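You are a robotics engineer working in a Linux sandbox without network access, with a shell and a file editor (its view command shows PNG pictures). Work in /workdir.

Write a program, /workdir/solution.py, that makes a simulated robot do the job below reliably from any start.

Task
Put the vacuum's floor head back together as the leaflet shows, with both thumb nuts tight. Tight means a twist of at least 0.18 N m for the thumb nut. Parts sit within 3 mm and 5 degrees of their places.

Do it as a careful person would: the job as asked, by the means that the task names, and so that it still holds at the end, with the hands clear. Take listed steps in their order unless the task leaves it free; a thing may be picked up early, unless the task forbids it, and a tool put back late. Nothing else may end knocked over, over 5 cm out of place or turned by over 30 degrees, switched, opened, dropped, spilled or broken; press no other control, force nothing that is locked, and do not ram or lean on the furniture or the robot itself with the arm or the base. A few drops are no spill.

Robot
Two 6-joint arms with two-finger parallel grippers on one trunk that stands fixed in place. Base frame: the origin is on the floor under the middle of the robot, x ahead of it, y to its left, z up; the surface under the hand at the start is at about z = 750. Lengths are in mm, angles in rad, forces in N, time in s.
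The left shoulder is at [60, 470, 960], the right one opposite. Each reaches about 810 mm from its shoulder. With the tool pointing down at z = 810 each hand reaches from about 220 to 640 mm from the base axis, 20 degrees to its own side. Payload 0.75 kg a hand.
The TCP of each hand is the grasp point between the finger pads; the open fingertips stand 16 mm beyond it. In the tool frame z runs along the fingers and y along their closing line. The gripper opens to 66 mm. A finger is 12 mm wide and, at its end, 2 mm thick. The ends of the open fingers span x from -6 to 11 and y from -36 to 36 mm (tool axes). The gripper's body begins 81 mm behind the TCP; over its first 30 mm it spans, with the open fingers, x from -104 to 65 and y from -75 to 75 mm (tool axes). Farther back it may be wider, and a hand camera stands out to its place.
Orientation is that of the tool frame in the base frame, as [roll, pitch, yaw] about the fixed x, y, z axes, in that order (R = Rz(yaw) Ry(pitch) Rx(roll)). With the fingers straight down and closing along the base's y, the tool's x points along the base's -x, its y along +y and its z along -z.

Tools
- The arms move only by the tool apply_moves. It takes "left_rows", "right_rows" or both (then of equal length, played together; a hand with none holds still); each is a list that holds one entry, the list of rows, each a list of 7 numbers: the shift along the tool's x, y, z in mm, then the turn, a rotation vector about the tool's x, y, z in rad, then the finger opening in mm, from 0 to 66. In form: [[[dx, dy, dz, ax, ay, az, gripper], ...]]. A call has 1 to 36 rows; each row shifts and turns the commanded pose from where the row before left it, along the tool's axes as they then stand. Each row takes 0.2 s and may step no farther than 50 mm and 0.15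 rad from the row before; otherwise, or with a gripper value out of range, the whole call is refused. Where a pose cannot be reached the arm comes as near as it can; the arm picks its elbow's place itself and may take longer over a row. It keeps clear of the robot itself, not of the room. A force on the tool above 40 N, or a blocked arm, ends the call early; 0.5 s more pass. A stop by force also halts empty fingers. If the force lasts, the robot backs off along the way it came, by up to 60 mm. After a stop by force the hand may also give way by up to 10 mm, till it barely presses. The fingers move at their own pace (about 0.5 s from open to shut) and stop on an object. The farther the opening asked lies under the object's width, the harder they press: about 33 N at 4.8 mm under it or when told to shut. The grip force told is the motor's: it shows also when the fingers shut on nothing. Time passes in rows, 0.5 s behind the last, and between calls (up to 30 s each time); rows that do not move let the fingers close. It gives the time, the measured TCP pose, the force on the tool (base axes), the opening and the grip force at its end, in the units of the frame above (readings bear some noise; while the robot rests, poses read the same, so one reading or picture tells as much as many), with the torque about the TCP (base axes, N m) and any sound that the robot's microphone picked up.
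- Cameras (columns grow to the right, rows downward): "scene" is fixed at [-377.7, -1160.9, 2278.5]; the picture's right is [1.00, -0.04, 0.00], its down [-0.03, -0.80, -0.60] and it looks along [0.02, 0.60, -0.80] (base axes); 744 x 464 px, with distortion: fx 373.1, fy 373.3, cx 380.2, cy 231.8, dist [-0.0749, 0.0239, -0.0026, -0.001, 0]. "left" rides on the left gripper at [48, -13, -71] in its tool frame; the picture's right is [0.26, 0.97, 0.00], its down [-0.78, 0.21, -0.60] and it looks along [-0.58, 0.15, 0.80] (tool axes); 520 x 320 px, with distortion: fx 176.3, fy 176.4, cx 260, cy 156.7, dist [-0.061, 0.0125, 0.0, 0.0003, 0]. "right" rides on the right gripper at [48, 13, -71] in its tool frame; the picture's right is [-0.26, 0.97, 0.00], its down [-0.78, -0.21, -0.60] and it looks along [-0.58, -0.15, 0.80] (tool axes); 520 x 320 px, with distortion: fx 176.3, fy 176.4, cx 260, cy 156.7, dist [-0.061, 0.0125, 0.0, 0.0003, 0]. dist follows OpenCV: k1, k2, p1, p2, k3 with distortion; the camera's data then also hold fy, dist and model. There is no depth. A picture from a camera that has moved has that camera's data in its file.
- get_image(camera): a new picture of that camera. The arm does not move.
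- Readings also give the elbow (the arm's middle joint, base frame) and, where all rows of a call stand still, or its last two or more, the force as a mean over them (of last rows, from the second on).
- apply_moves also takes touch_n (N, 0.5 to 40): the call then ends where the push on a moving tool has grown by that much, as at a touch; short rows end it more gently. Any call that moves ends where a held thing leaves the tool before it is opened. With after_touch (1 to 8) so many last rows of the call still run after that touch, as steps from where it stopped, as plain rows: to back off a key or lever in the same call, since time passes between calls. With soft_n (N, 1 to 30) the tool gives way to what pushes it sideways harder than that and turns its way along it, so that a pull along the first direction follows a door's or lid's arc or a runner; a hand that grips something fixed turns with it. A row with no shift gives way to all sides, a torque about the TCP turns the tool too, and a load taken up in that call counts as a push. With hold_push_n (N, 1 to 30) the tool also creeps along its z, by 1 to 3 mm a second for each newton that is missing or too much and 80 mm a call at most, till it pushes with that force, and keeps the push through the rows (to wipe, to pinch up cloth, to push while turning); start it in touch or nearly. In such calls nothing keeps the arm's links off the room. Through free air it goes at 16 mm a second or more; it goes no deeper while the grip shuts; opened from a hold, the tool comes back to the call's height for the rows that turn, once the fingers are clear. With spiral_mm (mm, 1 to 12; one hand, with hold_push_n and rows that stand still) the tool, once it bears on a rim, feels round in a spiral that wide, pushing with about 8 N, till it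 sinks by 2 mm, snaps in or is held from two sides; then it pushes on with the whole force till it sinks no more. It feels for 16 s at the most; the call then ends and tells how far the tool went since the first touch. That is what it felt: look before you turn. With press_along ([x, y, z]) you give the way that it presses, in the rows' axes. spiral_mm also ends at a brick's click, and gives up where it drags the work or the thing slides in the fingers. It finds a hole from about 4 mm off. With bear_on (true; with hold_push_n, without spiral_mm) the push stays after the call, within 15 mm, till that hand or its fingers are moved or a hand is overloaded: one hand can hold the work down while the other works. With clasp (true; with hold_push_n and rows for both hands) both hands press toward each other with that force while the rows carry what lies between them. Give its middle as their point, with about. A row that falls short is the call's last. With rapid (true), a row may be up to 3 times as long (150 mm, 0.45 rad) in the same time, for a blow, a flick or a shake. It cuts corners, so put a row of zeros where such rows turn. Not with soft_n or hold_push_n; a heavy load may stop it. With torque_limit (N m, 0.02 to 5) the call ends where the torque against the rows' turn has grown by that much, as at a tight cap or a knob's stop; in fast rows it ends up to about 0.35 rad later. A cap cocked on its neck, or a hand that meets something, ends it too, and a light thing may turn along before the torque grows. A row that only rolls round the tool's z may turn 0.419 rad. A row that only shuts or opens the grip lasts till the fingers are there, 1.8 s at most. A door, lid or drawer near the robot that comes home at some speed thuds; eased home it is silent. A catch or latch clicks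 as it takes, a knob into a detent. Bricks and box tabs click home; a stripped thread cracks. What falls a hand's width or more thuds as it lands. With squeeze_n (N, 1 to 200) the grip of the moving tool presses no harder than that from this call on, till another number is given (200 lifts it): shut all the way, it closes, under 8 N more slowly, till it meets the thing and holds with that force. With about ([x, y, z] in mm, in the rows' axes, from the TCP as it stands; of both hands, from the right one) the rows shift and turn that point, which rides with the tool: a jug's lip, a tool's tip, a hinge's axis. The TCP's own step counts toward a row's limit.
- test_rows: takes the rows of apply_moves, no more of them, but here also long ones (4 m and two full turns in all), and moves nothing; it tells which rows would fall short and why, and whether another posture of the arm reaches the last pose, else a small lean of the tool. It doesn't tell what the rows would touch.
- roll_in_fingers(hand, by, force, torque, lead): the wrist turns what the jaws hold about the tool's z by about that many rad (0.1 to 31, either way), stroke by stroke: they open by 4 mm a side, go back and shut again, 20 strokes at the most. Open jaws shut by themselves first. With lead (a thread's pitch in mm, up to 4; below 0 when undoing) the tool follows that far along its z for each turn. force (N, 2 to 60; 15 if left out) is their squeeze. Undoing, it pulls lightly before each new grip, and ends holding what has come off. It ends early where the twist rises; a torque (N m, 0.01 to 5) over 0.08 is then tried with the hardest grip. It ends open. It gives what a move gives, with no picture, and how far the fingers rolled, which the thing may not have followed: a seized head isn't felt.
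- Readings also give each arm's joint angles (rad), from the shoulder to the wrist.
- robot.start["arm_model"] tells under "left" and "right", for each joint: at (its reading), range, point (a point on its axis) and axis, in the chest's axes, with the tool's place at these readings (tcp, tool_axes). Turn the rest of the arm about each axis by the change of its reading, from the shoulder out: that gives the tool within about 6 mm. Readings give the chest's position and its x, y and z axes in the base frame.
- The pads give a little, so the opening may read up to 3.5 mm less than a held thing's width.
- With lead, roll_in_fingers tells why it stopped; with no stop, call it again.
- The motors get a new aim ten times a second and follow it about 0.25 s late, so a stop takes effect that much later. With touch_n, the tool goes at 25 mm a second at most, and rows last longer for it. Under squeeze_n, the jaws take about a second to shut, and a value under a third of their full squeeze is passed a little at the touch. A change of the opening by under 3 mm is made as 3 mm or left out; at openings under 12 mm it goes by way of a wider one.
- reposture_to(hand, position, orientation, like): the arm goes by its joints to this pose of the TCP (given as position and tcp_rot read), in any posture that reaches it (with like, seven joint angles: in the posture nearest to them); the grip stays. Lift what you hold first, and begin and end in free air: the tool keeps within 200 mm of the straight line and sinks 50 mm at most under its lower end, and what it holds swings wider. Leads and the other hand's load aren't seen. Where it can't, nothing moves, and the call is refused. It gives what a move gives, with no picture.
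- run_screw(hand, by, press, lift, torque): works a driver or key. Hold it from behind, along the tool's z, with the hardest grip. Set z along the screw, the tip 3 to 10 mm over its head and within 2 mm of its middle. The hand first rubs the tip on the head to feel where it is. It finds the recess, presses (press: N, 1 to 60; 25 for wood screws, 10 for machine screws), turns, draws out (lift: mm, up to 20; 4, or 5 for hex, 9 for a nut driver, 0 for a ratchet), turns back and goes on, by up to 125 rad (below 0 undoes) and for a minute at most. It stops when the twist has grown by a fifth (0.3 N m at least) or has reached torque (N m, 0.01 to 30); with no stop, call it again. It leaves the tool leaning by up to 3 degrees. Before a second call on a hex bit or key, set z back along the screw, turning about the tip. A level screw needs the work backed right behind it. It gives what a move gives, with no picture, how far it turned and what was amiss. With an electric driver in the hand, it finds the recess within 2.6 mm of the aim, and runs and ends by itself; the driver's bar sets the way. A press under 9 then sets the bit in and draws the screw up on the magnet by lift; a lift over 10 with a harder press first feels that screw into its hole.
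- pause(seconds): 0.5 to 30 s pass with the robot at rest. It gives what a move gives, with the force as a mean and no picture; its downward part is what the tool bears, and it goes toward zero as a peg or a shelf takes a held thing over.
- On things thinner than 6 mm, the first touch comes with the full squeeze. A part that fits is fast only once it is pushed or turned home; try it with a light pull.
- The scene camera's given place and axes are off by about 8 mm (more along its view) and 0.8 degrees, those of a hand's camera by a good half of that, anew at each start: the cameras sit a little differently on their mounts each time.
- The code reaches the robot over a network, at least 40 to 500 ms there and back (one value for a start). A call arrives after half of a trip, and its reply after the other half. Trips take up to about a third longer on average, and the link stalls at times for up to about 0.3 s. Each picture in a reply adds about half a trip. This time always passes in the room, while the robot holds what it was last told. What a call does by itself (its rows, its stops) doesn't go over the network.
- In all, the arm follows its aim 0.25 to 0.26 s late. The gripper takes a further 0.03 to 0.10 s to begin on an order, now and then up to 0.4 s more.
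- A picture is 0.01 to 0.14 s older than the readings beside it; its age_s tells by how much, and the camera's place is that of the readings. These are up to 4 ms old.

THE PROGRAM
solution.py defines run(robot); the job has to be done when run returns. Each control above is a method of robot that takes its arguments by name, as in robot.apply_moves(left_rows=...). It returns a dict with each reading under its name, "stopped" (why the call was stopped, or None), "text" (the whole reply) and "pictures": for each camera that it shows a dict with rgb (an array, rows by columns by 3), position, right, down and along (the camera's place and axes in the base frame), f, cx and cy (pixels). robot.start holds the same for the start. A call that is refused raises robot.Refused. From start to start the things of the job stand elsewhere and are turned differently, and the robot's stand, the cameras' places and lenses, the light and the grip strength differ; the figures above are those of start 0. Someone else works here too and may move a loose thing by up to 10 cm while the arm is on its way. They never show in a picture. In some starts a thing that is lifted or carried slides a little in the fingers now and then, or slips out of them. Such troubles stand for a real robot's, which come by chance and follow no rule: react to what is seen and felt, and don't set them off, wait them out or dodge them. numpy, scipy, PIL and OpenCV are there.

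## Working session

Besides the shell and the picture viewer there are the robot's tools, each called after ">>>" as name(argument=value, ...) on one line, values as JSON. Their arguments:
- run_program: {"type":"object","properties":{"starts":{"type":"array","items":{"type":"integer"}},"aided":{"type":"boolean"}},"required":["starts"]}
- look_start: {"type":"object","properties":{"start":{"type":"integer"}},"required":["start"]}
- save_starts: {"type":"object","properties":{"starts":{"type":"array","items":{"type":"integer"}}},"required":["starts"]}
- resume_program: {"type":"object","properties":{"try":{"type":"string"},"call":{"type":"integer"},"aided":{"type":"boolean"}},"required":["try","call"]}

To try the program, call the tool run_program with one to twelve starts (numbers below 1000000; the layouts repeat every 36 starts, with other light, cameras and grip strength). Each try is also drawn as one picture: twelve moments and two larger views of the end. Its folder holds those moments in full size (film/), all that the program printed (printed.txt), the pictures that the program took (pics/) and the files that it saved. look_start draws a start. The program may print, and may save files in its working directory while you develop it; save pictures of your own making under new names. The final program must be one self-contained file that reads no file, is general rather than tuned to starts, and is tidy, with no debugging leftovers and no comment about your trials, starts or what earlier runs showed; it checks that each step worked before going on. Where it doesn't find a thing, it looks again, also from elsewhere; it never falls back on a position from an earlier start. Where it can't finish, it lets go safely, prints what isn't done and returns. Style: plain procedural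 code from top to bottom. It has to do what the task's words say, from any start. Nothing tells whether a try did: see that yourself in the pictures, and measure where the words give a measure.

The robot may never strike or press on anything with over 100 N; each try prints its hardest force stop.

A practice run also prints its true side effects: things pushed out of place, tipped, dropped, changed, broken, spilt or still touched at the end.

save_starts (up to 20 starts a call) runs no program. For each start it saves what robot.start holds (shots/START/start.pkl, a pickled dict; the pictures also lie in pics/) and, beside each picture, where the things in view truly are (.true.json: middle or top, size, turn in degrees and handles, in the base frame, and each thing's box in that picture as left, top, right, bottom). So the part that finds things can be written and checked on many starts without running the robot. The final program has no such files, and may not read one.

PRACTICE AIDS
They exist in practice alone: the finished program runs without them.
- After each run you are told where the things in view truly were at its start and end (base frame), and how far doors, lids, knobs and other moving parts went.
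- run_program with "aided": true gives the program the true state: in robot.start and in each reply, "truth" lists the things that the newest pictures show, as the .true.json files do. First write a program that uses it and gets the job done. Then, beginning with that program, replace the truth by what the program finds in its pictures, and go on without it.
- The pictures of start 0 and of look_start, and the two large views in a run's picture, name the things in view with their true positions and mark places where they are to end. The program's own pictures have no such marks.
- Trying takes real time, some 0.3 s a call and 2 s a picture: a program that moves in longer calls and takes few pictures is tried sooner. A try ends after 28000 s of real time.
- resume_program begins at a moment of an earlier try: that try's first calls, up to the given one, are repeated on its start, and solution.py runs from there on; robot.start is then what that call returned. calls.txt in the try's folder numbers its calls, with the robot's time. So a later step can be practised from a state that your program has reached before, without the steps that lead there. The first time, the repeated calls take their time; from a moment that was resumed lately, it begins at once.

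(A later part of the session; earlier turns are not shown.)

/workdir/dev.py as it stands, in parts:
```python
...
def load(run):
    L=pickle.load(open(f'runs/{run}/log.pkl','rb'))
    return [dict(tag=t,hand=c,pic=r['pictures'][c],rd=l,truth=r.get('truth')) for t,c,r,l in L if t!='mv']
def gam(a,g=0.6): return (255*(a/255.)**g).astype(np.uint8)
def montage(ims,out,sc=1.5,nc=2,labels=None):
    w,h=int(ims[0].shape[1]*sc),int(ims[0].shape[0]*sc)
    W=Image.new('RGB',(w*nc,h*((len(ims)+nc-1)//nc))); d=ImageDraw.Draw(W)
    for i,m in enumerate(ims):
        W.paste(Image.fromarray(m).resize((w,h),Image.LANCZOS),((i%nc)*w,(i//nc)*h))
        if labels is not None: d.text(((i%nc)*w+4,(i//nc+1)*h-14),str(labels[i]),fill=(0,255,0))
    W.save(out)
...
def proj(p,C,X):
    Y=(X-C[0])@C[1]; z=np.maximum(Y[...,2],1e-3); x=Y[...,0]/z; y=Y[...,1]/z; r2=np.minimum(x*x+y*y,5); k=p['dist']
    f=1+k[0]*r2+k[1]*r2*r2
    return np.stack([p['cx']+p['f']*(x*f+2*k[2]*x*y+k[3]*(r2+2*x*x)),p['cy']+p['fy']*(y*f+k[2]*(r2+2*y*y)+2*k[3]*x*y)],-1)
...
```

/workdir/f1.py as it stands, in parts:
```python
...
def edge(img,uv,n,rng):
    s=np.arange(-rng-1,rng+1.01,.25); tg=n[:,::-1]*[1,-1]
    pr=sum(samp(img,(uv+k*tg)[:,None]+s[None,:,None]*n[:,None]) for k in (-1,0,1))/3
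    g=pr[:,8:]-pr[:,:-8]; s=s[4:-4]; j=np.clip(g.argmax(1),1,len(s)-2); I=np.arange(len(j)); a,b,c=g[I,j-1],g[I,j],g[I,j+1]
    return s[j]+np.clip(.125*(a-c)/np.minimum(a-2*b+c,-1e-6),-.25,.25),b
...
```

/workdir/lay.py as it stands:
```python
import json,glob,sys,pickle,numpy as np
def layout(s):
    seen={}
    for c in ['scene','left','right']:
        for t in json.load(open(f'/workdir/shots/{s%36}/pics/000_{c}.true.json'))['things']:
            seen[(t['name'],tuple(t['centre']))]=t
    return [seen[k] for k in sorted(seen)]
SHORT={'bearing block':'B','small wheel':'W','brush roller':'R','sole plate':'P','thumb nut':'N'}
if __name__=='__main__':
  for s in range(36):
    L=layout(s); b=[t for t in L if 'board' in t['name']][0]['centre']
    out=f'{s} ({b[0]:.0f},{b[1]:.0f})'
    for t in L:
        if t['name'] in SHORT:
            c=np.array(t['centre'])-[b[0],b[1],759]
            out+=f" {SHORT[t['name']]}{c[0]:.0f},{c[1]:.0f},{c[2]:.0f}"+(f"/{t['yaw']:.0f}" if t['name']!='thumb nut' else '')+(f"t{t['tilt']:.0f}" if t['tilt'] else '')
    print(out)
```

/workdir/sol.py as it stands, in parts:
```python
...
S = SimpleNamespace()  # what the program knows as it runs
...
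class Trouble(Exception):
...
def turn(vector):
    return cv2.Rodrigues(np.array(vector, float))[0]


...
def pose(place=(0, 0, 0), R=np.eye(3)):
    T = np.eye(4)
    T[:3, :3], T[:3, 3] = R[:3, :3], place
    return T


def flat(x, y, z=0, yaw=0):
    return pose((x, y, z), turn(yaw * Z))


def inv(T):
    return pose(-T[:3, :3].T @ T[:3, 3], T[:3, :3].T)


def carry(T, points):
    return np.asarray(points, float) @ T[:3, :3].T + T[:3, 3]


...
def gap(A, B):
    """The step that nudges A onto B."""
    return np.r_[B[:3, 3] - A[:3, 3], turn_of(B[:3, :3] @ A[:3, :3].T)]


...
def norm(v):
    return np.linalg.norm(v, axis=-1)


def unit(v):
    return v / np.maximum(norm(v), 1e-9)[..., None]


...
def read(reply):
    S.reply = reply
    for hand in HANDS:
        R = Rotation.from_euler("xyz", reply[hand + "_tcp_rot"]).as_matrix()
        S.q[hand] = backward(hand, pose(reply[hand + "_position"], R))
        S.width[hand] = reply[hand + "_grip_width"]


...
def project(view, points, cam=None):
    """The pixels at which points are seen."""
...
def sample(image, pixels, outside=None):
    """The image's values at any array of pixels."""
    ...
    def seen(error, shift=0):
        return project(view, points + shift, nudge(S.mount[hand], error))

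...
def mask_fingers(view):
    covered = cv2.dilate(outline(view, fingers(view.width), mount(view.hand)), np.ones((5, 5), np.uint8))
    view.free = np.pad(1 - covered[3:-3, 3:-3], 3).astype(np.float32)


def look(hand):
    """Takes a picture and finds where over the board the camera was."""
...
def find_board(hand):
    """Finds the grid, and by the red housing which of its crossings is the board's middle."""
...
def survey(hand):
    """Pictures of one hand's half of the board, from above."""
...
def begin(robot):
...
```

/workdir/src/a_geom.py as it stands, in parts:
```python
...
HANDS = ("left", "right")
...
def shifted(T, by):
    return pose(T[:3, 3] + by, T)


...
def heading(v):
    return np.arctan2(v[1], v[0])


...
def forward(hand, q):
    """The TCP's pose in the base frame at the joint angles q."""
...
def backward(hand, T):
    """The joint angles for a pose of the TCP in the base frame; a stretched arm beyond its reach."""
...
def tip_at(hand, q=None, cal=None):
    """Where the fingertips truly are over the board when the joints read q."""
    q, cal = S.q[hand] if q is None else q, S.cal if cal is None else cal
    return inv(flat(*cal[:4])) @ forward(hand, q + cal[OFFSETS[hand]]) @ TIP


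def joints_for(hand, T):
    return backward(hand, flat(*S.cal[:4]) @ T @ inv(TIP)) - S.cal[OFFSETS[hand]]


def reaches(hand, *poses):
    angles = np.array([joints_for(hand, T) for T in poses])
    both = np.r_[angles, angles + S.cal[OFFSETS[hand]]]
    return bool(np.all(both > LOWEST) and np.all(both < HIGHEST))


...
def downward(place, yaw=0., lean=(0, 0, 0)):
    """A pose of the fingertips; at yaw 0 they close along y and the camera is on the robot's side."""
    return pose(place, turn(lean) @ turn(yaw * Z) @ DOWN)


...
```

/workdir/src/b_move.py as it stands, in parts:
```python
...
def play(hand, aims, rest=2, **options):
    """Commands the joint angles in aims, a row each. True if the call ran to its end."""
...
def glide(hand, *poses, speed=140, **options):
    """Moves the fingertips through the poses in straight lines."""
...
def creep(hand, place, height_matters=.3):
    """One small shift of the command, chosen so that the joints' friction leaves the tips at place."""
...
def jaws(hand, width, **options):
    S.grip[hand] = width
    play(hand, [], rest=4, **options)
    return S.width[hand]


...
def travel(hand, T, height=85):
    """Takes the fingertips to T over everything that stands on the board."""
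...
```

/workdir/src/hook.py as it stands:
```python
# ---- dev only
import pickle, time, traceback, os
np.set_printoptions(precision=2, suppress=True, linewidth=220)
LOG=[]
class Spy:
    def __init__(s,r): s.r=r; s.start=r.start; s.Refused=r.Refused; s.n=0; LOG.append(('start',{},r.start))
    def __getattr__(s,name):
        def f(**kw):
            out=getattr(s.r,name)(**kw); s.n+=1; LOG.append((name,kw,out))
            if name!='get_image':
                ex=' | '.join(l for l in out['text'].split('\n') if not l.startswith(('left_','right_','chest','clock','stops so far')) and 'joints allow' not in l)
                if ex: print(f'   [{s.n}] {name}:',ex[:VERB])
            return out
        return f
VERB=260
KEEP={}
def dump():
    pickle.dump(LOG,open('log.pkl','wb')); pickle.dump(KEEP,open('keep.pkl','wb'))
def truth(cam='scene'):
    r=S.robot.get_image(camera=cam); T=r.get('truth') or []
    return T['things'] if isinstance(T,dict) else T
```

```bash
cd /workdir && git init -q 2>/dev/null; mv src/d_find.py src/e_find.py; cat > src/d_model.py <<'E'
# ---------------------------------------------------------------- the parts' shapes

def prism(corners, low, high, axes=(0, 1, 2), smooth=False):
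    """A convex solid: its face planes, its corners, and its edges with the normals on both sides."""
    A, count = np.eye(3)[list(axes)], len(corners)
    foot, top = [np.c_[corners, np.full(count, z)] @ A for z in (low, high)]
    normals = unit(np.c_[(np.roll(corners, -1, 0) - corners)[:, ::-1] * [1, -1], np.zeros(count)]) @ A
    edges = []
    for i in range(count):
        edges += [(foot[i - 1], foot[i], normals[i - 1], -A[2], False),
                  (top[i - 1], top[i], normals[i - 1], A[2], False),
                  (foot[i], top[i], normals[i - 1], normals[i], smooth)]
    planes = np.r_[np.c_[normals, (normals * foot).sum(1)], [[*-A[2], -low], [*A[2], high]]]
    return SimpleNamespace(planes=planes, corners=np.r_[foot, top], edges=edges)


def box(x0, x1, y0, y1, z0, z1):
    y0, y1 = sorted((y0, y1))
    return prism(np.array([(x0, y0), (x1, y0), (x1, y1), (x0, y1)], float), z0, z1)


def cylinder(radius, low, high, axes=(0, 1, 2), centre=(0, 0), sides=24):
    angles = np.arange(sides) * 2 * np.pi / sides
    return prism(centre + radius * np.c_[np.cos(angles), np.sin(angles)], low, high, axes, smooth=True)


def depth_in(solids, points):
    """How far points lie inside the solids; below zero outside."""
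    return np.max([(solid.planes[:, 3] - points @ solid.planes[:, :3].T).min(-1) for solid in solids], 0)


def shape(solids, spacing):
    """A union of solids, with points along those of their edges that are edges of the whole."""
    edges = [edge for solid in solids for edge in solid.edges]
    counts = [max(1, int(norm(edge[1] - edge[0]) / spacing)) for edge in edges]
    a, b, one, two, smooth = [np.repeat([edge[k] for edge in edges], counts, 0) for k in range(5)]
    points = a + np.concatenate([(np.arange(count) + .5) / count for count in counts])[:, None] * (b - a)
    filled = sum(depth_in(solids, points + .15 * (i * one + j * two)) > 0 for i, j in ((1, 1), (1, -1), (-1, 1)))
    keep = (filled == 0) | (filled == 2) & ~smooth
    return SimpleNamespace(solids=solids, points=points[keep], along=unit(b - a)[keep], one=one[keep],
                           two=two[keep], smooth=smooth[keep], hollow=filled[keep] == 2,
                           size=norm(points).max())


def both_sides(*boxes):
    return [box(x0, x1, side * y0, side * y1, z0, z1) for x0, x1, y0, y1, z0, z1 in boxes for side in (1, -1)]


ALONG_X = (1, 2, 0)
SHAPES = {
    "housing": shape([box(-90, 30, -125, 125, 0, 4), box(-90, -86, -125, 125, 4, 40),
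                      box(-38, -34, -125, 125, 4, 40), box(-34, 30, -80.6, 80.6, 4, 30),
                      *both_sides((-86, -82, 107, 110, 4, 40), (-86, -82, 123, 125, 4, 40),
                                  (-42, -38, 107, 110, 4, 40), (-42, -38, 123, 125, 4, 40),
                                  (-34, 30, 116, 125, 4, 30), (-34, -24, 89.3, 107.3, 4, 30),
                                  (20, 30, 89.3, 107.3, 4, 30)),
                      *both_sides(*[(x0, x1, y0, y1, 4, z) for y0, y1 in ((80.6, 89.3), (107.3, 116))
                                    for x0, x1, z in ((-34, -5.5, 30), (-5.5, 1.5, 23), (1.5, 30, 30))]),
                      *[cylinder(3, 30, 45, centre=(-2, y), sides=12) for y in (52, -52)]], 3),
    "block": shape([box(-6, 6, -23.5, 23.5, -18, 0), *both_sides((-6, 6, 4.65, 23.5, 0, 18))], 2),
    "roller": shape([cylinder(13.7, -103, 103, ALONG_X), cylinder(4, -120, 120, ALONG_X, sides=12)], 3),
    "wheel": shape([cylinder(19.9, -7, 7, ALONG_X), cylinder(13, -7.3, 7.3, ALONG_X),
                    cylinder(2.5, -16, 16, ALONG_X, sides=12)], 2),
    "plate": shape([box(-60, -47.6, -125, 125, 4, 7), box(-16.3, 0, -125, 125, 4, 7), box(-3, 0, -125, 125, -7, 4),
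                    box(0, 60, -88, 88, -7, -4), box(0, 57, -14, 14, -4, 7),
                    *both_sides((-47.6, -16.3, 32, 38, 4, 7), (-47.6, -16.3, 102, 125, 4, 7),
                                (0, 60, 108.4, 125, -7, -4), (0, 6.4, 88, 108.4, -7, -4), (50, 60, 88, 108.4, -7, -4)),
                    *[cylinder(3.5, -4, -3.8, centre=(28, y), sides=12) for y in (52, -52)]], 3),
    "nut": shape([cylinder(13, -6, 6), cylinder(3, -6.2, 6.2, sides=12)], 2)}


# ---------------------------------------------------------------- fitting shapes to pictures

def hidden(solids, eye, points):
    """Which points cannot be seen from eye for the solids between."""
    way, result = unit(eye - points), np.zeros(len(points), bool)
    for solid in solids:
        slope = way @ solid.planes[:, :3].T + 1e-9
        reach = (solid.planes[:, 3] - .05 - points @ solid.planes[:, :3].T) / slope
        result |= np.where(slope < 0, reach, .4).max(1).clip(.4) < np.where(slope > 0, reach, 1e9).min(1)
    return result


def edges_seen(view, kind, T, others=()):
    """The points on a part's edges that a picture should show, their pixels and the normals there."""
    form, eye = SHAPES[kind], carry(inv(T), view.cam[:3, 3])
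    one, two = [((eye - form.points) * normal).sum(1) > 0 for normal in (form.one, form.two)]
    ok = np.where(form.smooth, one != two, one | two | form.hollow)
    points = carry(T, form.points)
    pixels = project(view, points)
    along = project(view, points + .5 * form.along @ T[:3, :3].T) - pixels
    ok &= (sample(view.free, pixels, 0) > .99) & (norm(along) > .1) & (carry(inv(view.cam), points)[:, 2] > 20)
    ok[ok] = ~hidden(form.solids, eye, form.points[ok])
    for other in others:
        back = inv(other.T)
        ok[ok] = ~hidden(SHAPES[other.kind].solids, carry(back, view.cam[:3, 3]), carry(back, points[ok]))
    return points[ok], pixels[ok], unit(along[ok])[:, ::-1] * [1, -1]


def nearest_edges(view, pixels, normals, reach):
    """How far along the normals the picture's edges lie, and how clear they are (0 to 1)."""
    steps = np.arange(-reach - 1, reach + 1.01, .5)
    profile = sum(sample(view.shade, (pixels + aside * normals[:, ::-1] * [1, -1])[:, None]
                         + steps[:, None] * normals[:, None]) for aside in (-1.2, 0, 1.2)) / 3
    slope = norm(profile[:, 2:] - profile[:, :-2])
    before, at, after, steps = slope[:, :-2], slope[:, 1:-1], slope[:, 2:], steps[2:-2]
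    peaks = ((at >= after) & (at > before)) * np.sqrt(at) * np.exp(-.5 * (steps / (.6 * reach)) ** 2)
    best = np.arange(len(pixels)), peaks.argmax(1)
    bend = np.minimum((before - 2 * at + after)[best], -1e-6)
    clear = np.clip((at[best] - .02) / .1, 0, 1) * (peaks[best] > 0)
    return steps[best[1]] + np.clip(.25 * (before - after)[best] / bend, -.5, .5), clear


def fit(kind, T, views, spread, others=(), frame=None, reaches=(4, 3, 2, 1.5, 1.5)):
    """Fits a part's edges to the pictures. spread is how far it may shift and turn in frame's axes.

    Gives the pose, the share of its edges that the pictures bear out, and how many points were seen."""
    frame = pose(T[:3, 3]) if frame is None else frame
    held, error, share, count = inv(frame) @ T, np.zeros(6), 0, 0
    prior = np.diag(np.maximum(spread, 1e-5) ** -2.)
    for reach in reaches:
        H, g, borne, count = prior.copy(), -prior @ error, 0, 0
        for view in views:
            points, pixels, normals = edges_seen(view, kind, T, others)
            if len(points) < 5:
                continue
            off, clear = nearest_edges(view, pixels, normals, reach)
            slopes = np.stack([((project(view, points + .1 * frame[:3, i]) - pixels) * normals).sum(1) / .1
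                               for i in range(3)], 1)
            J = np.c_[slopes, np.cross(carry(inv(frame), points) - error[:3], slopes)]
            JW = J.T * clear / (1 + (off / (.4 * reach)) ** 2) ** 2 / (.25 * reach ** 2)
            H, g = H + JW @ J, g + JW @ off
            borne, count = borne + (clear * np.exp(-off ** 2)).sum(), count + len(points)
        error = error + np.linalg.solve(H, g)
        T, share = frame @ pose(error[:3], turn(error[3:])) @ held, borne / max(count, 1)
    return T, share, count


E
python - <<'E'
import re
s=open('/workdir/src/c_cam.py').read()
s=s.replace("""    view.free = np.pad(1 - covered[3:-3, 3:-3], 3).astype(np.float32)
""","""    view.free = np.pad(1 - covered[3:-3, 3:-3], 3).astype(np.float32)
    view.shade = np.log(cv2.GaussianBlur(view.rgb, (0, 0), .6) + 40)
""")
open('/workdir/src/c_cam.py','w').write(s)
E
cat > dv.py <<'E'
import pickle,sys,os,time,glob,numpy as np,cv2
os.system('cd /workdir; cat src/[a-z]_*.py > sol.py')
from sol import *
from dev import montage,gam
from lay import layout
np.set_printoptions(precision=2,suppress=True,linewidth=220)
KIND={'bearing block':'block','small wheel':'wheel','brush roller':'roller','sole plate':'plate','thumb nut':'nut','floor head housing':'housing'}
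def revive(v):
    v=SimpleNamespace(**v); v.rgb=v.rgb.astype(np.float32); v.free=v.free.astype(np.float32); v.shade=np.log(cv2.GaussianBlur(v.rgb,(0,0),.6)+40); return v
def keep(run):
    K=pickle.load(open(glob.glob(f'/workdir/runs/{run}*/keep.pkl')[0],'rb')); K['views']=[revive(v) for v in K.get('views',[])]
    if 'cal' in K: S.cal,S.mount=K['cal'],K['mount']
    return K
def true_parts(L):
    b=[t for t in L if 'board' in t['name']][0]; B=flat(*b['centre'][:2],759,np.radians(b['yaw']+90)); P=[]
    for t in L:
        k=KIND.get(t['name'])
        if k=='housing': P.append(SimpleNamespace(kind=k,T=np.eye(4),tilt=0))
        elif k: P.append(SimpleNamespace(kind=k,T=inv(B)@flat(*t['centre'],np.radians(t['yaw']+(90 if k=='plate' else 0))),tilt=t['tilt']))
    return P
def overlay(v,parts,sc=3,g=.7,others=True):
    im=cv2.resize(gam(v.rgb,g),None,fx=sc,fy=sc,interpolation=cv2.INTER_CUBIC)
    for p in parts:
        for u in edges_seen(v,p.kind,p.T,[o for o in parts if o is not p] if others else ())[1]: cv2.circle(im,tuple(((u+.5)*sc-.5).round().astype(int).tolist()),1 if sc>2.5 else 0,(0,255,255),-1)
    return im
def crop(v,parts,place,half=40,sc=5,g=.6):
    c=project(v,np.array(place,float)).round().astype(int); im=np.pad(overlay(v,parts,sc,g),((200*sc,200*sc),(200*sc,200*sc),(0,0))); c=np.clip(c,-100,[620,420])+200
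    return im[(c[1]-half)*sc:(c[1]+half)*sc,(c[0]-half)*sc:(c[0]+half)*sc]
E
cat > t5.py <<'E'
from dv import *
for run,s in (('011',0),('016_start2',2),('016_start5',5),('016_start10',10),('016_start17',17)):
    K=keep(run); V=K['views']; P=true_parts(layout(s)); print('start',s)
    for p in P:
        t=time.time()
        T,share,n=fit(p.kind,p.T,V,[3,3,2,.02,.02,.1] if p.tilt<3 or p.kind=='roller' else [3,3,3,.5,.5,.5],[o for o in P if o is not p])
        g=gap(p.T,T); print(' ',p.kind,p.T[:3,3],g[:3],np.degrees(g[3:]),round(share,2),n,'%.1fs'%(time.time()-t)); p.T=T
E
python t5.py
```

```text
start 0
  block [-181.   74.   18.] [-0.49  0.16 -0.01] [0.11 0.14 0.01] 0.74 496 0.1s
  block [-114.  345.   18.] [-0.17  0.63 -0.21] [ 0.82 -0.41 -1.01] 0.67 1156 0.2s
  roller [ 90. 250.  16.] [-0.78  0.52  0.69] [-0.15 -0.06 -0.23] 0.7 1856 0.3s
  housing [0. 0. 0.] [-0.01  0.03  0.38] [-0.12 -0.45 -0.01] 0.65 9006 0.7s
  wheel [-182. -333.   20.] [-0.45 -0.29 -0.38] [0.46 0.42 1.75] 0.61 598 0.2s
  wheel [ 140. -118.   20.] [0.52 0.07 0.4 ] [-0.38 -0.33  0.98] 0.59 1293 0.2s
  plate [  45. -295.   15.] [-0.5  -0.25  0.71] [ 0.03 -1.4  -0.04] 0.7 6766 0.5s
  nut [-142. -408.    6.] [-0.54 -0.01  0.45] [-1.01  0.54 -0.13] 0.68 339 0.1s
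  nut [ -63. -162.    6.] [-0.14  0.13  0.68] [ 0.02  0.17 -0.24] 0.73 452 0.2s
start 2
  block [-203.  144.    9.] [-0.28 -0.18 -0.69] [-0.63  0.2  -0.07] 0.79 586 0.2s
  block [-144.  334.   18.] [-0.17  0.7  -0.84] [-0.22  0.26  0.49] 0.75 1161 0.2s
  roller [-25. 285.  16.] [-0.27  0.58 -0.16] [ 0.02 -0.19 -0.33] 0.75 1555 0.2s
  housing [0. 0. 0.] [-0.08 -0.22  0.16] [-0.17 -0.09 -0.01] 0.77 9713 0.8s
  wheel [-141. -340.   20.] [-0.64 -0.33  0.01] [-0.9   0.56 -0.34] 0.72 845 0.2s
  wheel [ -76. -212.   20.] [-0.26 -0.3  -0.35] [ 0.22 -0.16 -0.36] 0.73 1118 0.2s
  plate [  87. -295.   13.] [-0.39 -0.37 -0.26] [-2.26 -0.35  0.39] 0.82 7704 0.6s
  nut [-167. -258.    6.] [-0.55 -0.3   0.43] [-0.11  0.02 -0.45] 0.74 247 0.1s
  nut [-127. -140.    6.] [-0.41 -0.33  0.2 ] [0.01 0.45 0.74] 0.77 363 0.1s
start 5
  block [-154.  209.   18.] [0.35 0.21 0.63] [ 0.75 -0.81 -0.25] 0.69 720 0.2s
  block [-151.   51.   18.] [0.22 0.44 0.02] [ 0.55 -0.02 -0.6 ] 0.7 1043 0.2s
  roller [ 34. 375.  16.] [0.36 0.4  0.04] [-0.02 -0.01 -0.23] 0.68 1496 0.2s
  housing [0. 0. 0.] [ 0.35  0.11 -0.2 ] [-0.04 -0.19 -0.01] 0.7 9729 0.8s
  wheel [ -74. -222.   20.] [ 0.1  -0.1  -1.16] [ 0.79 -0.91 -0.88] 0.66 998 0.2s
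  wheel [ 139. -310.   20.] [ 0.35 -0.39 -0.55] [-0.18 -0.8   0.67] 0.61 1054 0.2s
  plate [  45. -295.   15.] [-0.2  -0.22 -0.03] [ 0.05 -0.7   0.  ] 0.75 6890 0.5s
  nut [-196. -335.    2.] [-1.07 -0.44 -0.62] [-8.16 -1.15  5.46] 0.52 258 0.1s
  nut [-185. -397.    6.] [-0.37 -0.3   0.43] [-0.31  0.5   0.33] 0.76 264 0.1s
start 10
  block [-175.  128.   18.] [-0.2   0.15  0.95] [-0.37 -0.27 -0.9 ] 0.69 691 0.1s
  block [-126.  336.   18.] [-0.04 -0.03 -0.31] [-0.23 -0.06  0.06] 0.75 888 0.2s
  roller [-105.  345.   16.] [0.34 0.16 0.02] [-0.17  0.12  0.31] 0.76 904 0.2s
  housing [0. 0. 0.] [0.32 0.28 0.41] [-0.01 -0.38  0.01] 0.7 9489 0.7s
  wheel [-176. -340.   20.] [-0.64 -0.47 -0.51] [-0.33 -0.01 -1.18] 0.7 772 0.2s
  wheel [-129. -405.   20.] [-0.23 -0.41 -0.07] [-0.28 -0.22  1.3 ] 0.69 730 0.2s
  plate [  45. -295.   15.] [-0.01 -0.49  0.95] [-0.14 -0.32 -0.11] 0.76 6738 0.5s
  nut [ 131. -107.    6.] [ 0.42 -0.12  0.6 ] [-0.41 -0.88 -0.47] 0.75 643 0.2s
  nut [ 136. -158.    6.] [ 0.24 -0.36  1.11] [ 0.03 -0.42  0.28] 0.75 642 0.2s
start 17
  block [-182.  -87.   18.] [-0.41 -0.18  0.31] [ 0.   -0.55 -1.08] 0.65 507 0.1s
  block [-114.  177.   18.] [ 0.23  0.76 -0.  ] [ 1.26 -1.58 -0.59] 0.67 877 0.2s
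  roller [ 39. 302.  16.] [-0.49  0.78 -0.03] [ 0.13 -0.46 -0.16] 0.67 1718 0.2s
  housing [0. 0. 0.] [ 0.38 -0.27  0.16] [-0.24 -0.94 -0.1 ] 0.56 9369 0.7s
  wheel [-173. -368.   20.] [-0.27 -0.25  0.06] [ 0.1  -0.2   1.02] 0.55 584 0.1s
  wheel [-157.   51.   20.] [-0.6   0.47 -0.14] [-0.11  0.48 -2.72] 0.54 557 0.1s
  plate [  45. -295.   15.] [-0.23 -0.27  0.09] [-0.06 -1.34 -0.01] 0.67 6971 0.6s
  nut [ -86. -336.    6.] [-0.34 -0.47  1.26] [-1.24 -0.34 -0.17] 0.69 371 0.1s
  nut [ 134. -257.    6.] [ 0.34 -0.49  0.74] [-0.62 -2.12 -0.49] 0.75 602 0.2s
```

```bash
cd /workdir && python - <<'E'
import pickle
L=pickle.load(open('runs/016_start5/log.pkl','rb'))
for n,kw,o in L[:5]: print(n,list(o.get('pictures',{})),list(o.keys())); 
print(L[1][2]['text'])
E
cat >> src/hook.py <<'E'
KIND={'bearing block':'block','small wheel':'wheel','brush roller':'roller','sole plate':'plate','thumb nut':'nut','floor head housing':'housing'}
def true_parts(L=None):
    L=L or truth()
    b=[t for t in L if 'board' in t['name']][0]; B=flat(*b['centre'][:2],759,np.radians(b['yaw']+90)); P=[]
    for t in L:
        k=KIND.get(t['name'])
        if k and k!='housing': P.append(SimpleNamespace(kind=k,T=inv(B)@flat(*t['centre'],np.radians(t['yaw']+(90 if k=='plate' else 0))),tilt=t['tilt']))
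    return P
def tell(kind=None):
    print('  TRUE',' | '.join(f"{p.kind} {p.T[:3,3].round(1)} {np.degrees(heading(p.T[:3,0])):.0f} t{p.tilt}" for p in true_parts() if kind in (None,p.kind)))
def store(v,parts=(),tag=''):
    KEEP.setdefault('views',[]).append({**{k:x for k,x in v.__dict__.items() if k in('hand','q','K','dist','width','located','cam','tip')},'rgb':v.rgb.astype(np.uint8),'free':v.free.astype(np.uint8),'parts':[SimpleNamespace(kind=p.kind,T=p.T.copy()) for p in parts],'tag':tag})
def G(A,B):
    g=gap(A,B); return f"{g[:3].round(1)} {(g[3:]*1000).round(0)}"
def save_state():
    KEEP['S']={k:v for k,v in S.__dict__.items() if k not in('robot','reply','views')}; KEEP['cal']=S.cal; KEEP['mount']=S.mount
E
cat > x3.py <<'E'
def settle(hand, place, tolerance=.7, tries=4):
    for _ in range(tries):
        if norm((place - tip_at(hand)[:3, 3]) * [1, 1, .3]) < tolerance: break
        creep(hand, place)
def best_pose(hand,place,yaws):
    c=[downward(place,y) for y in yaws]; c=[T for T in c if reaches(hand,T)]
    return min(c,key=lambda T:abs(joints_for(hand,T)[5]))
def pick(hand,part,offset,closing,opening):
    def target():
        a=heading(part.T[:3,:3]@closing)-np.pi/2
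        return best_pose(hand,carry(part.T,offset),(a,a+np.pi))
    S.grip[hand]=66
    travel(hand,shifted(target(),45*Z)); v=look(hand)
    old=part.T; part.T,share,n=fit(part.kind,part.T,[v],[3,3,.5,.005,.005,.1]); store(v,[part],'pre')
    print('pre',v.located,G(old,part.T),round(share,2),n)
    T=target(); S.grip[hand]=opening
    glide(hand,shifted(T,18*Z),speed=60); creep(hand,T[:3,3]+8*Z); creep(hand,T[:3,3]); settle(hand,T[:3,3],1)
    print('at',G(tip_at(hand),T))
    w=jaws(hand,0); part.grip=inv(tip_at(hand))@part.T; print('width',w,'grip',part.grip[:3,3])
    glide(hand,shifted(tip_at(hand),50*Z),speed=80)
def in_hand(hand,part,v,others=()):
    T0=v.tip@part.grip
    T,share,n=fit(part.kind,T0,[v],[1.5,1.5,1,.03,.04,.03],others,frame=v.tip)
    g=inv(v.tip)@T; print('in hand',G(part.grip,g),round(share,2),n); part.grip=g; part.T=T
def run(robot):
    begin(Spy(robot))
    try:
        P=true_parts(); H=SimpleNamespace(kind='housing',T=np.eye(4)); h='left'
        find_board(h); survey(h)
        blocks=sorted([p for p in P if p.kind=='block'],key=lambda p:-p.T[1,3])
        b=blocks[0]
        pick(h,b,(0,0,-6),X,30); v=look(h); in_hand(h,b,v); store(v,[b],'lifted')
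        seat=flat(-62,116.5,22,np.pi/2)
        def target():
            c=[H.T@seat@flat(0,0,0,a)@inv(b.grip) for a in (0,np.pi)]
            return min(c,key=lambda T:norm(gap(T,downward((0,0,0)))[3:]))
        travel(h,shifted(target(),46*Z))
        for k in range(2):
            v=look(h); in_hand(h,b,v)
            H.T,share,n=fit('housing',H.T,[v],[2,2,1,.01,.01,.01],[b]); print('housing',v.located,G(np.eye(4),H.T),round(share,2),n); store(v,[b,H],'over')
            T=shifted(target(),(42-2*k)*Z); print('err',G(tip_at(h),T))
            if norm(gap(tip_at(h),T)[3:])>.012: glide(h,T,speed=25)
            settle(h,T[:3,3]); print('err',G(tip_at(h),T))
        play(h,[],rest=3,hold_push_n=10,spiral_mm=4); print('after',G(tip_at(h),target()),S.reply[h+'_ft_force'])
        v=look(h); in_hand(h,b,v,[H]); store(v,[b,H],'in')
        S.aim[h]=S.q[h].copy(); tell('block')
        jaws(h,24); glide(h,shifted(tip_at(h),50*Z),speed=60); tell('block')
        v=look(h); store(v,[b,H],'out')
    except Exception: traceback.print_exc(file=__import__('sys').stdout)
    save_state(); dump()
VERB=400
E
./mk x3.py
```

```text
start ['scene', 'right', 'left'] ['stopped', 'text', 'clock', 'left_position', 'left_tcp_rot', 'left_ft_force', 'left_torque', 'left_grip_width', 'left_grasp_force', 'left_joint angles', 'left_elbow', 'right_position', 'right_tcp_rot', 'right_ft_force', 'right_torque', 'right_grip_width', 'right_grasp_force', 'right_joint angles', 'right_elbow', 'chest position', 'chest axes', 'truth', 'pictures', 'arm_model']
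apply_moves [] ['stopped', 'text', 'clock', 'left_position', 'left_tcp_rot', 'left_ft_force', 'left_mean force', 'left_torque', 'left_grip_width', 'left_grasp_force', 'left_joint angles', 'left_elbow', 'right_position', 'right_tcp_rot', 'right_ft_force', 'right_mean force', 'right_torque', 'right_grip_width', 'right_grasp_force', 'right_joint angles', 'right_elbow', "right joints allow a turn about the tool's z of", 'chest position', 'chest axes', 'truth', 'pictures']
apply_moves [] ['stopped', 'text', 'clock', 'left_position', 'left_tcp_rot', 'left_ft_force', 'left_mean force', 'left_torque', 'left_grip_width', 'left_grasp_force', 'left_joint angles', 'left_elbow', 'right_position', 'right_tcp_rot', 'right_ft_force', 'right_mean force', 'right_torque', 'right_grip_width', 'right_grasp_force', 'right_joint angles', 'right_elbow', "left joints allow a turn about the tool's z of", 'chest position', 'chest axes', 'truth', 'pictures']
get_image ['left'] ['stopped', 'text', 'taken', 'truth', 'pictures']
apply_moves [] ['stopped', 'text', 'clock', 'left_position', 'left_tcp_rot', 'left_ft_force', 'left_mean force', 'left_torque', 'left_grip_width', 'left_grasp_force', 'left_joint angles', 'left_elbow', 'right_position', 'right_tcp_rot', 'right_ft_force', 'right_mean force', 'right_torque', 'right_grip_width', 'right_grasp_force', 'right_joint angles', 'right_elbow', "left joints allow a turn about the tool's z of", 'chest position', 'chest axes', 'truth', 'pictures']
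clock: 3.6
left_position: [352.4, 225.5, 1027.0]
left_tcp_rot: [3.129, -0.014, 3.14]
left_ft_force: [2.9, -2.5, 2.2]
left_mean force: [3.19, -2.6, 2.37]
left_torque: [0.08, 0.12, 0.0]
left_grip_width: 66.0
left_grasp_force: 0.0
left_joint angles: [0.696, 0.089, 0.0, 1.571, 0.0, 1.501, 0.695]
left_elbow: [125.8, 415.0, 1252.9]
right_position: [333.1, -398.9, 975.4]
right_tcp_rot: [3.121, 0.0, 3.14]
right_ft_force: [7.3, 2.7, 1.0]
right_mean force: [6.95, 2.94, 1.07]
right_torque: [-0.11, 0.04, -0.13]
right_grip_width: 66.0
right_grasp_force: 0.0
right_joint angles: [0.241, -0.211, 0.0, 2.089, 0.021, 1.26, 0.234]
right_elbow: [54.9, -471.0, 1266.0]
right joints allow a turn about the tool's z of: [2.793, -3.142]
chest position: [0.0, 0.1, 960.0]
chest axes: [[1.0, 0.0, 0.0], [0.0, 1.0, 0.0], [0.0, 0.0, 1.0]]
```

>>> run_program(starts=[0], aided=true)

```text
start 0: the program ran to its end; ended at 96 s after 43 calls; force stops 0; side effects: none; picture: runs/017_start0/film.png
truly, at the start (base frame, mm): bearing block middle [371.0, 345.0, 777.0], turned 52.0 degrees; small wheel middle [303.0, -333.0, 779.0], turned -46.0 degrees; bearing block middle [304.0, 74.0, 777.0], turned 138.0 degrees; small wheel middle [625.0, -118.0, 779.0], turned 130.0 degrees; brush roller middle [575.0, 250.0, 775.0], turned -178.0 degrees; sole plate middle [530.0, -295.0, 774.0], turned -90.0 degrees; thumb nut middle [343.0, -408.0, 765.0], turned -4.0 degrees; thumb nut middle [422.0, -162.0, 765.0], turned 165.0 degrees; floor head housing middle [484.0, 0.0, 781.0], turned -90.0 degrees; vacuum repair board middle [485.0, 0.0, 764.0], turned -90.0 degrees
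truly, at the end (base frame, mm): bearing block middle [421.0, 118.0, 804.0], turned 90.0 degrees; small wheel middle [303.0, -333.0, 779.0], turned -46.0 degrees; bearing block middle [304.0, 74.0, 777.0], turned 138.0 degrees; small wheel middle [625.0, -118.0, 779.0], turned 130.0 degrees; brush roller middle [575.0, 250.0, 775.0], turned -178.0 degrees; sole plate middle [530.0, -295.0, 774.0], turned -90.0 degrees; thumb nut middle [343.0, -408.0, 765.0], turned -4.0 degrees; thumb nut middle [422.0, -162.0, 765.0], turned 165.0 degrees; floor head housing middle [480.0, 1.0, 781.0], turned -90.0 degrees; vacuum repair board middle [485.0, 0.0, 764.0], turned -90.0 degrees; dice tower kit board middle [576.0, 0.0, 466.0], turned -90.0 degrees; floor head leaflet middle [798.0, -95.0, 883.0], turned -86.0 degrees
pre True [-0.2  0.4 -0.4] [-2. -0. -7.] 0.77 177
at [0.1 0.2 0.9] [ 1.  1. -1.]
width 10.8 grip [-0.36  0.36 -7.3 ]
in hand [-0.3 -0.2  1.2] [2. 1. 5.] 0.66 88
in hand [-0.  -0.   0.6] [10.  7.  7.] 0.75 88
housing True [ 0.6  0.5 -0.2] [  3. -17.  -0.] 0.75 294
err [-3.8 -1.1  0.3] [ -1. -23.  10.]
err [0.5 0.4 0.3] [ 1. -1. -2.]
in hand [-0.   0.1  0.1] [ 1.  0. -5.] 0.76 88
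housing True [ 0.4  0.3 -0. ] [  0. -13.  -0.] 0.64 294
err [ 0.4  0.1 -1.4] [-2.  2. -7.]
err [ 0.4  0.1 -1.4] [-2.  2. -7.]
   [37] apply_moves: the left tool went since the first touch: [-0.7, 1.2, -1.2]
after [ -3.6   4.3 -32.5] [45. 53. 11.] [9.5, -8.1, 10.9]
in hand [ 0.   0.1 -0.5] [  9. -43.   4.] 0.73 91
  TRUE block [-59. 112.  56.] 90 t7 | block [-181.   74.   18.] 138 t0
  TRUE block [-64. 118.  45.] 90 t38 | block [-181.   74.   18.] 138 t0
```

```bash
cd /workdir && cat runs/017_start0/calls.txt | tail -15 && cat > sv.py <<'E'
from dv import *
K=keep(sys.argv[1]); idx=[int(a) for a in sys.argv[2].split(',')] if len(sys.argv)>2 and sys.argv[2]!='-' else range(len(K['views']))
sc=float(sys.argv[3]) if len(sys.argv)>3 else .6
V=[K['views'][i] for i in idx]
montage([overlay(v,v.parts)[:660,180:1380] for v in V],'pics/a.png',sc,int(1900/(1200*sc)),[f'{i} {v.tag}' for i,v in zip(idx,V)])
E
python sv.py 017 - .75
```

```text
29 57.7 s apply_moves
30 58.2 s get_image
31 63.4 s apply_moves
32 63.9 s get_image
33 65.8 s apply_moves
34 67.5 s apply_moves
35 69.0 s apply_moves
36 69.5 s get_image
37 88.8 s apply_moves
38 89.3 s get_image
39 90.0 s get_image
40 92.1 s apply_moves
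41 94.4 s apply_moves
42 94.8 s get_image
43 95.5 s get_image
```

View /workdir/pics/a.png

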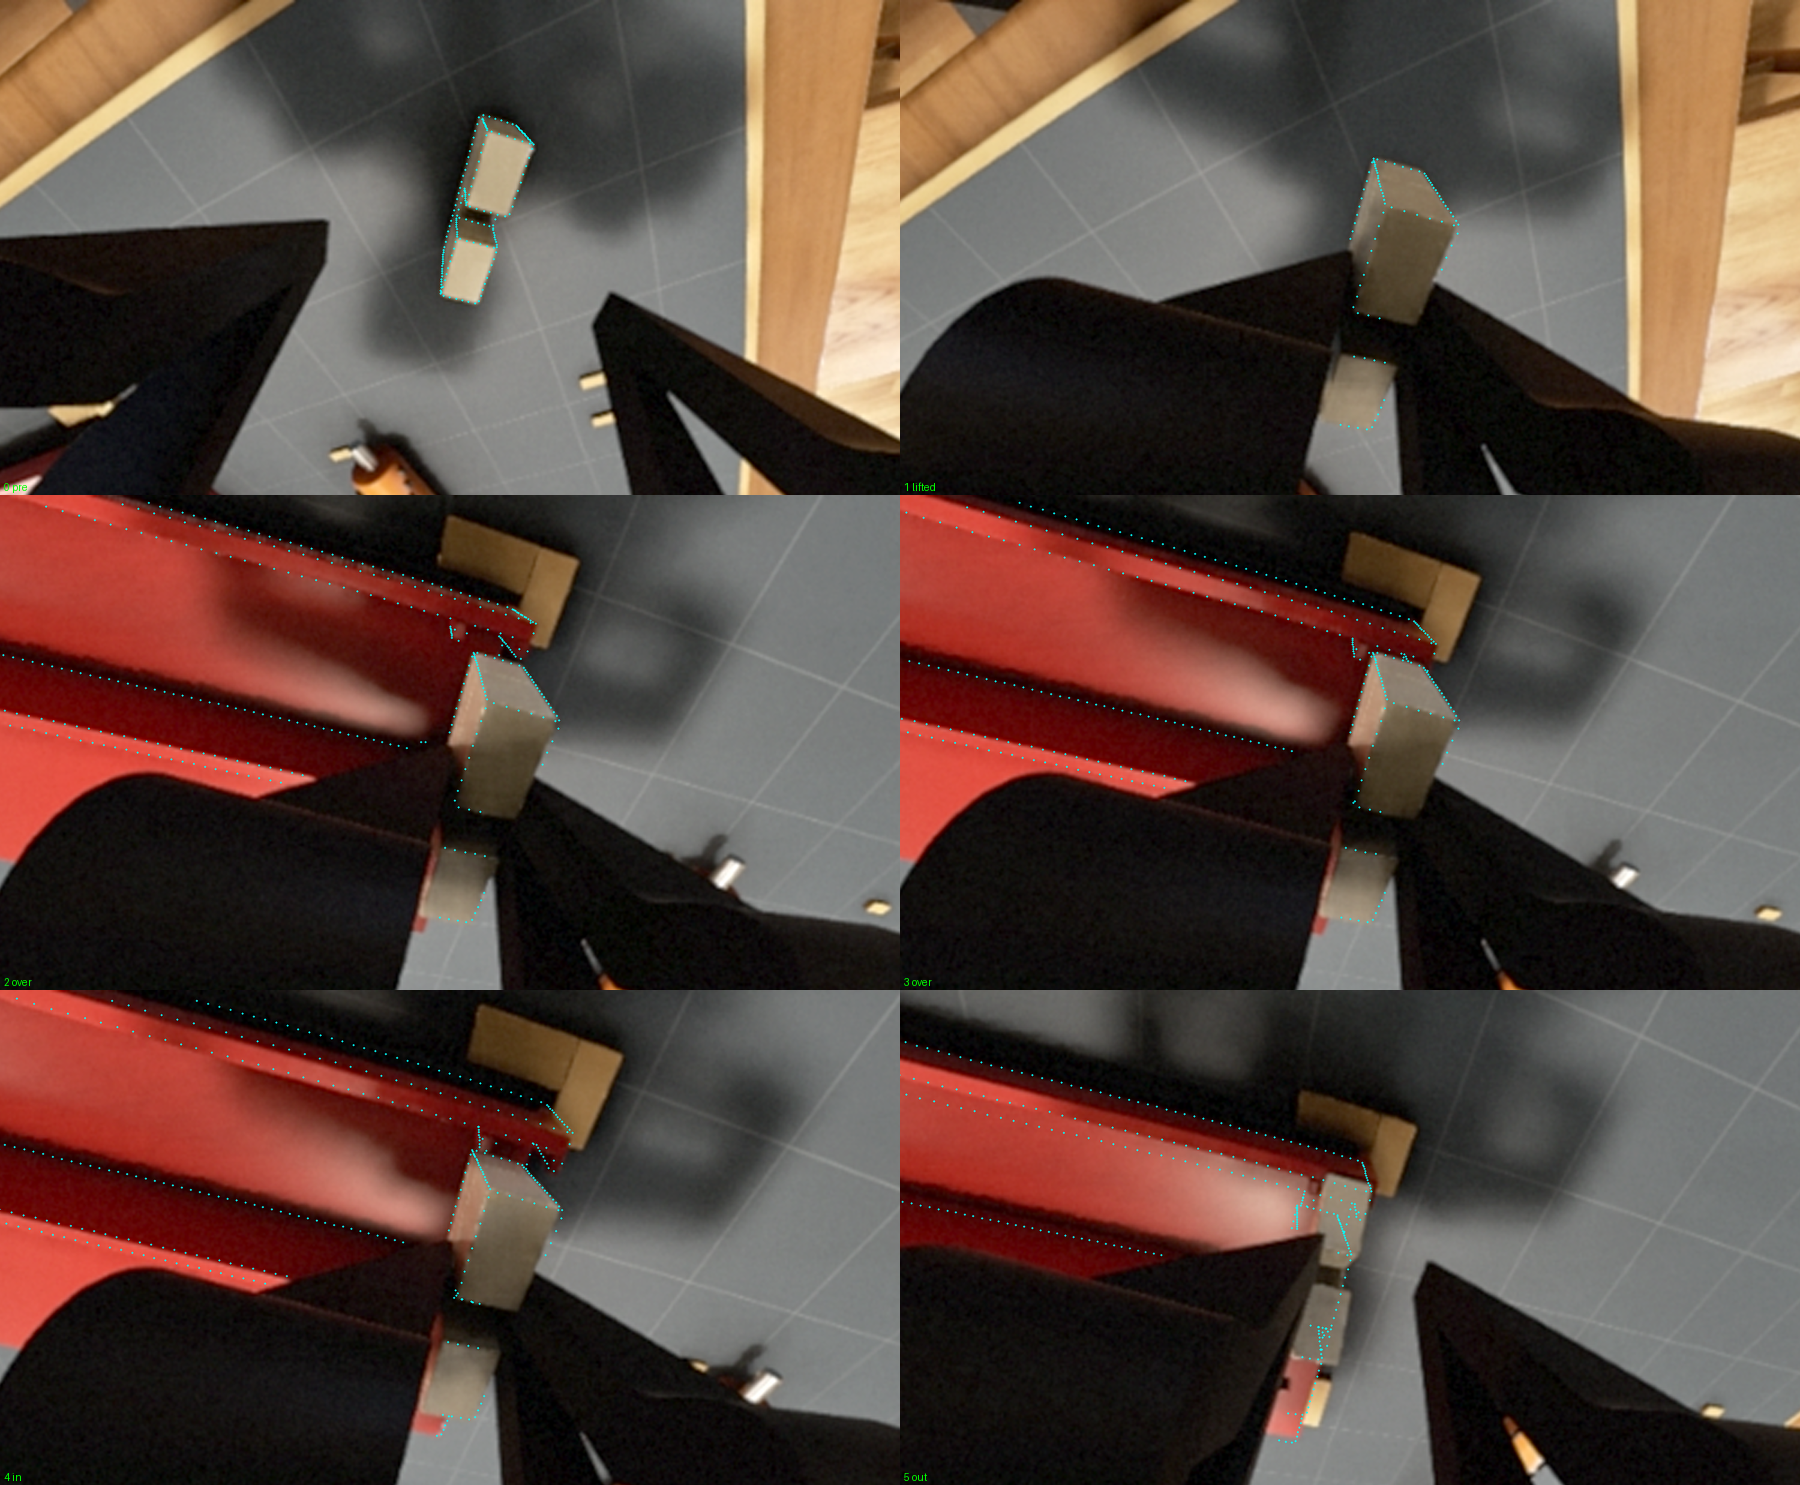

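```bash
cd /workdir && ls runs; cat > t6.py <<'E'
from dv import *
# joint torque (from wrench) against command minus reading
def load(run):
    L=pickle.load(open(glob.glob(f'runs/{run}*/log.pkl')[0],'rb')); return L
def TCP(o,h): return pose(o[h+'_position'],Rotation.from_euler('xyz',o[h+'_tcp_rot']).as_matrix())
def jac(h,q): 
    T=forward(h,q); return np.array([gap(T,forward(h,q+1e-5*e))/1e-5 for e in np.eye(6)])*[.001,.001,.001,1,1,1]
for run in sys.argv[1:]:
    L=load(run); C={h:TCP(L[0][2],h) for h in HANDS}
    for i,(n,kw,o) in enumerate(L[1:],1):
        if n!='apply_moves': continue
        for h in HANDS:
            if h+'_rows' in kw:
                for r in kw[h+'_rows'][0]: C[h]=C[h]@pose(r[:3],turn(r[3:6]))
                q=backward(h,TCP(o,h)); W=np.r_[o.get(h+'_mean force',o[h+'_ft_force']),o[h+'_torque']]
                print(i,h[0],((backward(h,C[h])-q)*1000).round(0),(jac(h,q)@W).round(2),list(kw)[1:],o['stopped'])
E
python t6.py 017 | tail -22; python - <<'E'
import sys; sys.path.insert(0,'/workdir')
from dev import *
D=load('008_start0'); CC=[(c-[495,0,759],R) for c,R in pickle.load(open('/workdir/c008.pkl','rb'))]
ims=[]
for P in ((-2,52,40),(-2,-52,40),(-84,116,38),(-40,116,38)):
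    P=np.array(P,float); o=sorted(range(len(D)),key=lambda i:np.linalg.norm(CC[i][0]-P)); k=0
    for i in o:
        u=proj(D[i]['pic'],CC[i],P).round().astype(int)
        if 25<u[0]<495 and 25<u[1]<150 and k<5:
            ims.append(cv2.resize(gam(D[i]['pic']['rgb'],.7)[u[1]-22:u[1]+22,u[0]-22:u[0]+22],None,fx=8,fy=8,interpolation=cv2.INTER_CUBIC)); k+=1
montage(ims,'/workdir/pics/a.png',1,5)
E
```

```text
002_start1
004_start0
005_start0
006_start0
007_start0
008_start0
009_start0
010_start0
011_start0
012_start0
013_start0
014_start0
015_start0
016_start10
016_start17
016_start2
016_start5
017_start0
5 l [-7.  0. -1.  0. -8. -9.] [0.67 1.32 4.   0.03 2.62 0.11] [] None
7 l [ 2.  3. -7.  5. -6.  6.] [-0.18  2.21  4.75  0.04  3.87 -0.14] [] None
9 l [ -4. -21.   3.   4.  -8.  -2.] [-0.01  2.01  1.07  0.01 -0.06  0.12] [] None
11 l [ -6. -16.   9.   0.  -2.  -5.] [ 0.4  -0.12 -3.33  0.17 -2.34  0.12] [] None
13 l [-6. -9.  9. -5.  1. -7.] [ 0.37 -0.28 -3.06  0.28 -1.82  0.1 ] [] None
15 l [ 6.  3. -7.  9. -2.  8.] [-0.29  0.89  3.49 -0.16  2.03 -0.1 ] [] None
17 l [-11.   7. -10.  12.  -1. -11.] [-0.07  1.21  3.92  0.03  2.36  0.1 ] [] None
19 l [ -2.   4. -11.  -2.   2.  -5.] [0.09 1.51 4.15 0.23 3.02 0.11] [] None
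21 l [ -8.  -6.   6.   0. -10.  -6.] [-0.13  1.91  4.02 -0.03  3.3   0.04] [] None
23 l [  2.   9.  13.  12.  -9. -16.] [-0.08 -1.35 -1.36  0.06 -0.24  0.08] [] None
25 l [  3.  10.  13.  11.  -8. -13.] [-0.07 -1.28 -1.18  0.01 -0.18  0.09] [] None
26 l [  3.  12.  11.  11.  -9. -12.] [-0.48 -1.44 -1.24 -0.09 -0.15  0.09] [] None
27 l [  4.  10.  10.  10.  -6. -10.] [ 0.08 -1.52 -1.22  0.08 -0.18  0.05] [] None
28 l [ 5. 10. 10.  7. -6. -7.] [-0.19 -1.36 -0.47  0.04  0.04  0.09] [] None
29 l [  4. -11. -11.   6.   5.  -2.] [-0.15  2.05  1.54 -0.    0.07  0.  ] [] None
31 l [-5. -5. 16. -2. -9. -4.] [ 0.14 -0.15  1.02  0.18  0.94  0.07] [] None
33 l [ -8. -27.  16.   1.  -8.  -6.] [ 0.2  -0.18 -3.98  0.06 -2.96  0.08] [] None
34 l [ -9. -27.  16.   0.  -9.  -6.] [ 0.1  -0.46 -4.16  0.01 -2.94  0.08] [] None
35 l [ -8. -28.  14.   0.  -6.  -5.] [ 0.47  0.1  -2.97  0.18 -2.4   0.11] [] None
37 l [ -6. -14. -47.  -4. 109. -16.] [-0.07 -5.47 -3.8   0.23 -0.84  0.1 ] ['hold_push_n', 'spiral_mm'] None
40 l [ -6. -24. -69.  -3. 105. -13.] [ 0.3  -2.65 -2.35  0.15 -0.73  0.13] [] None
41 l [   4.  -37. -105.   -1.  112.    1.] [-0.25  2.69  1.44 -0.08 -0.12 -0.07] [] None
```

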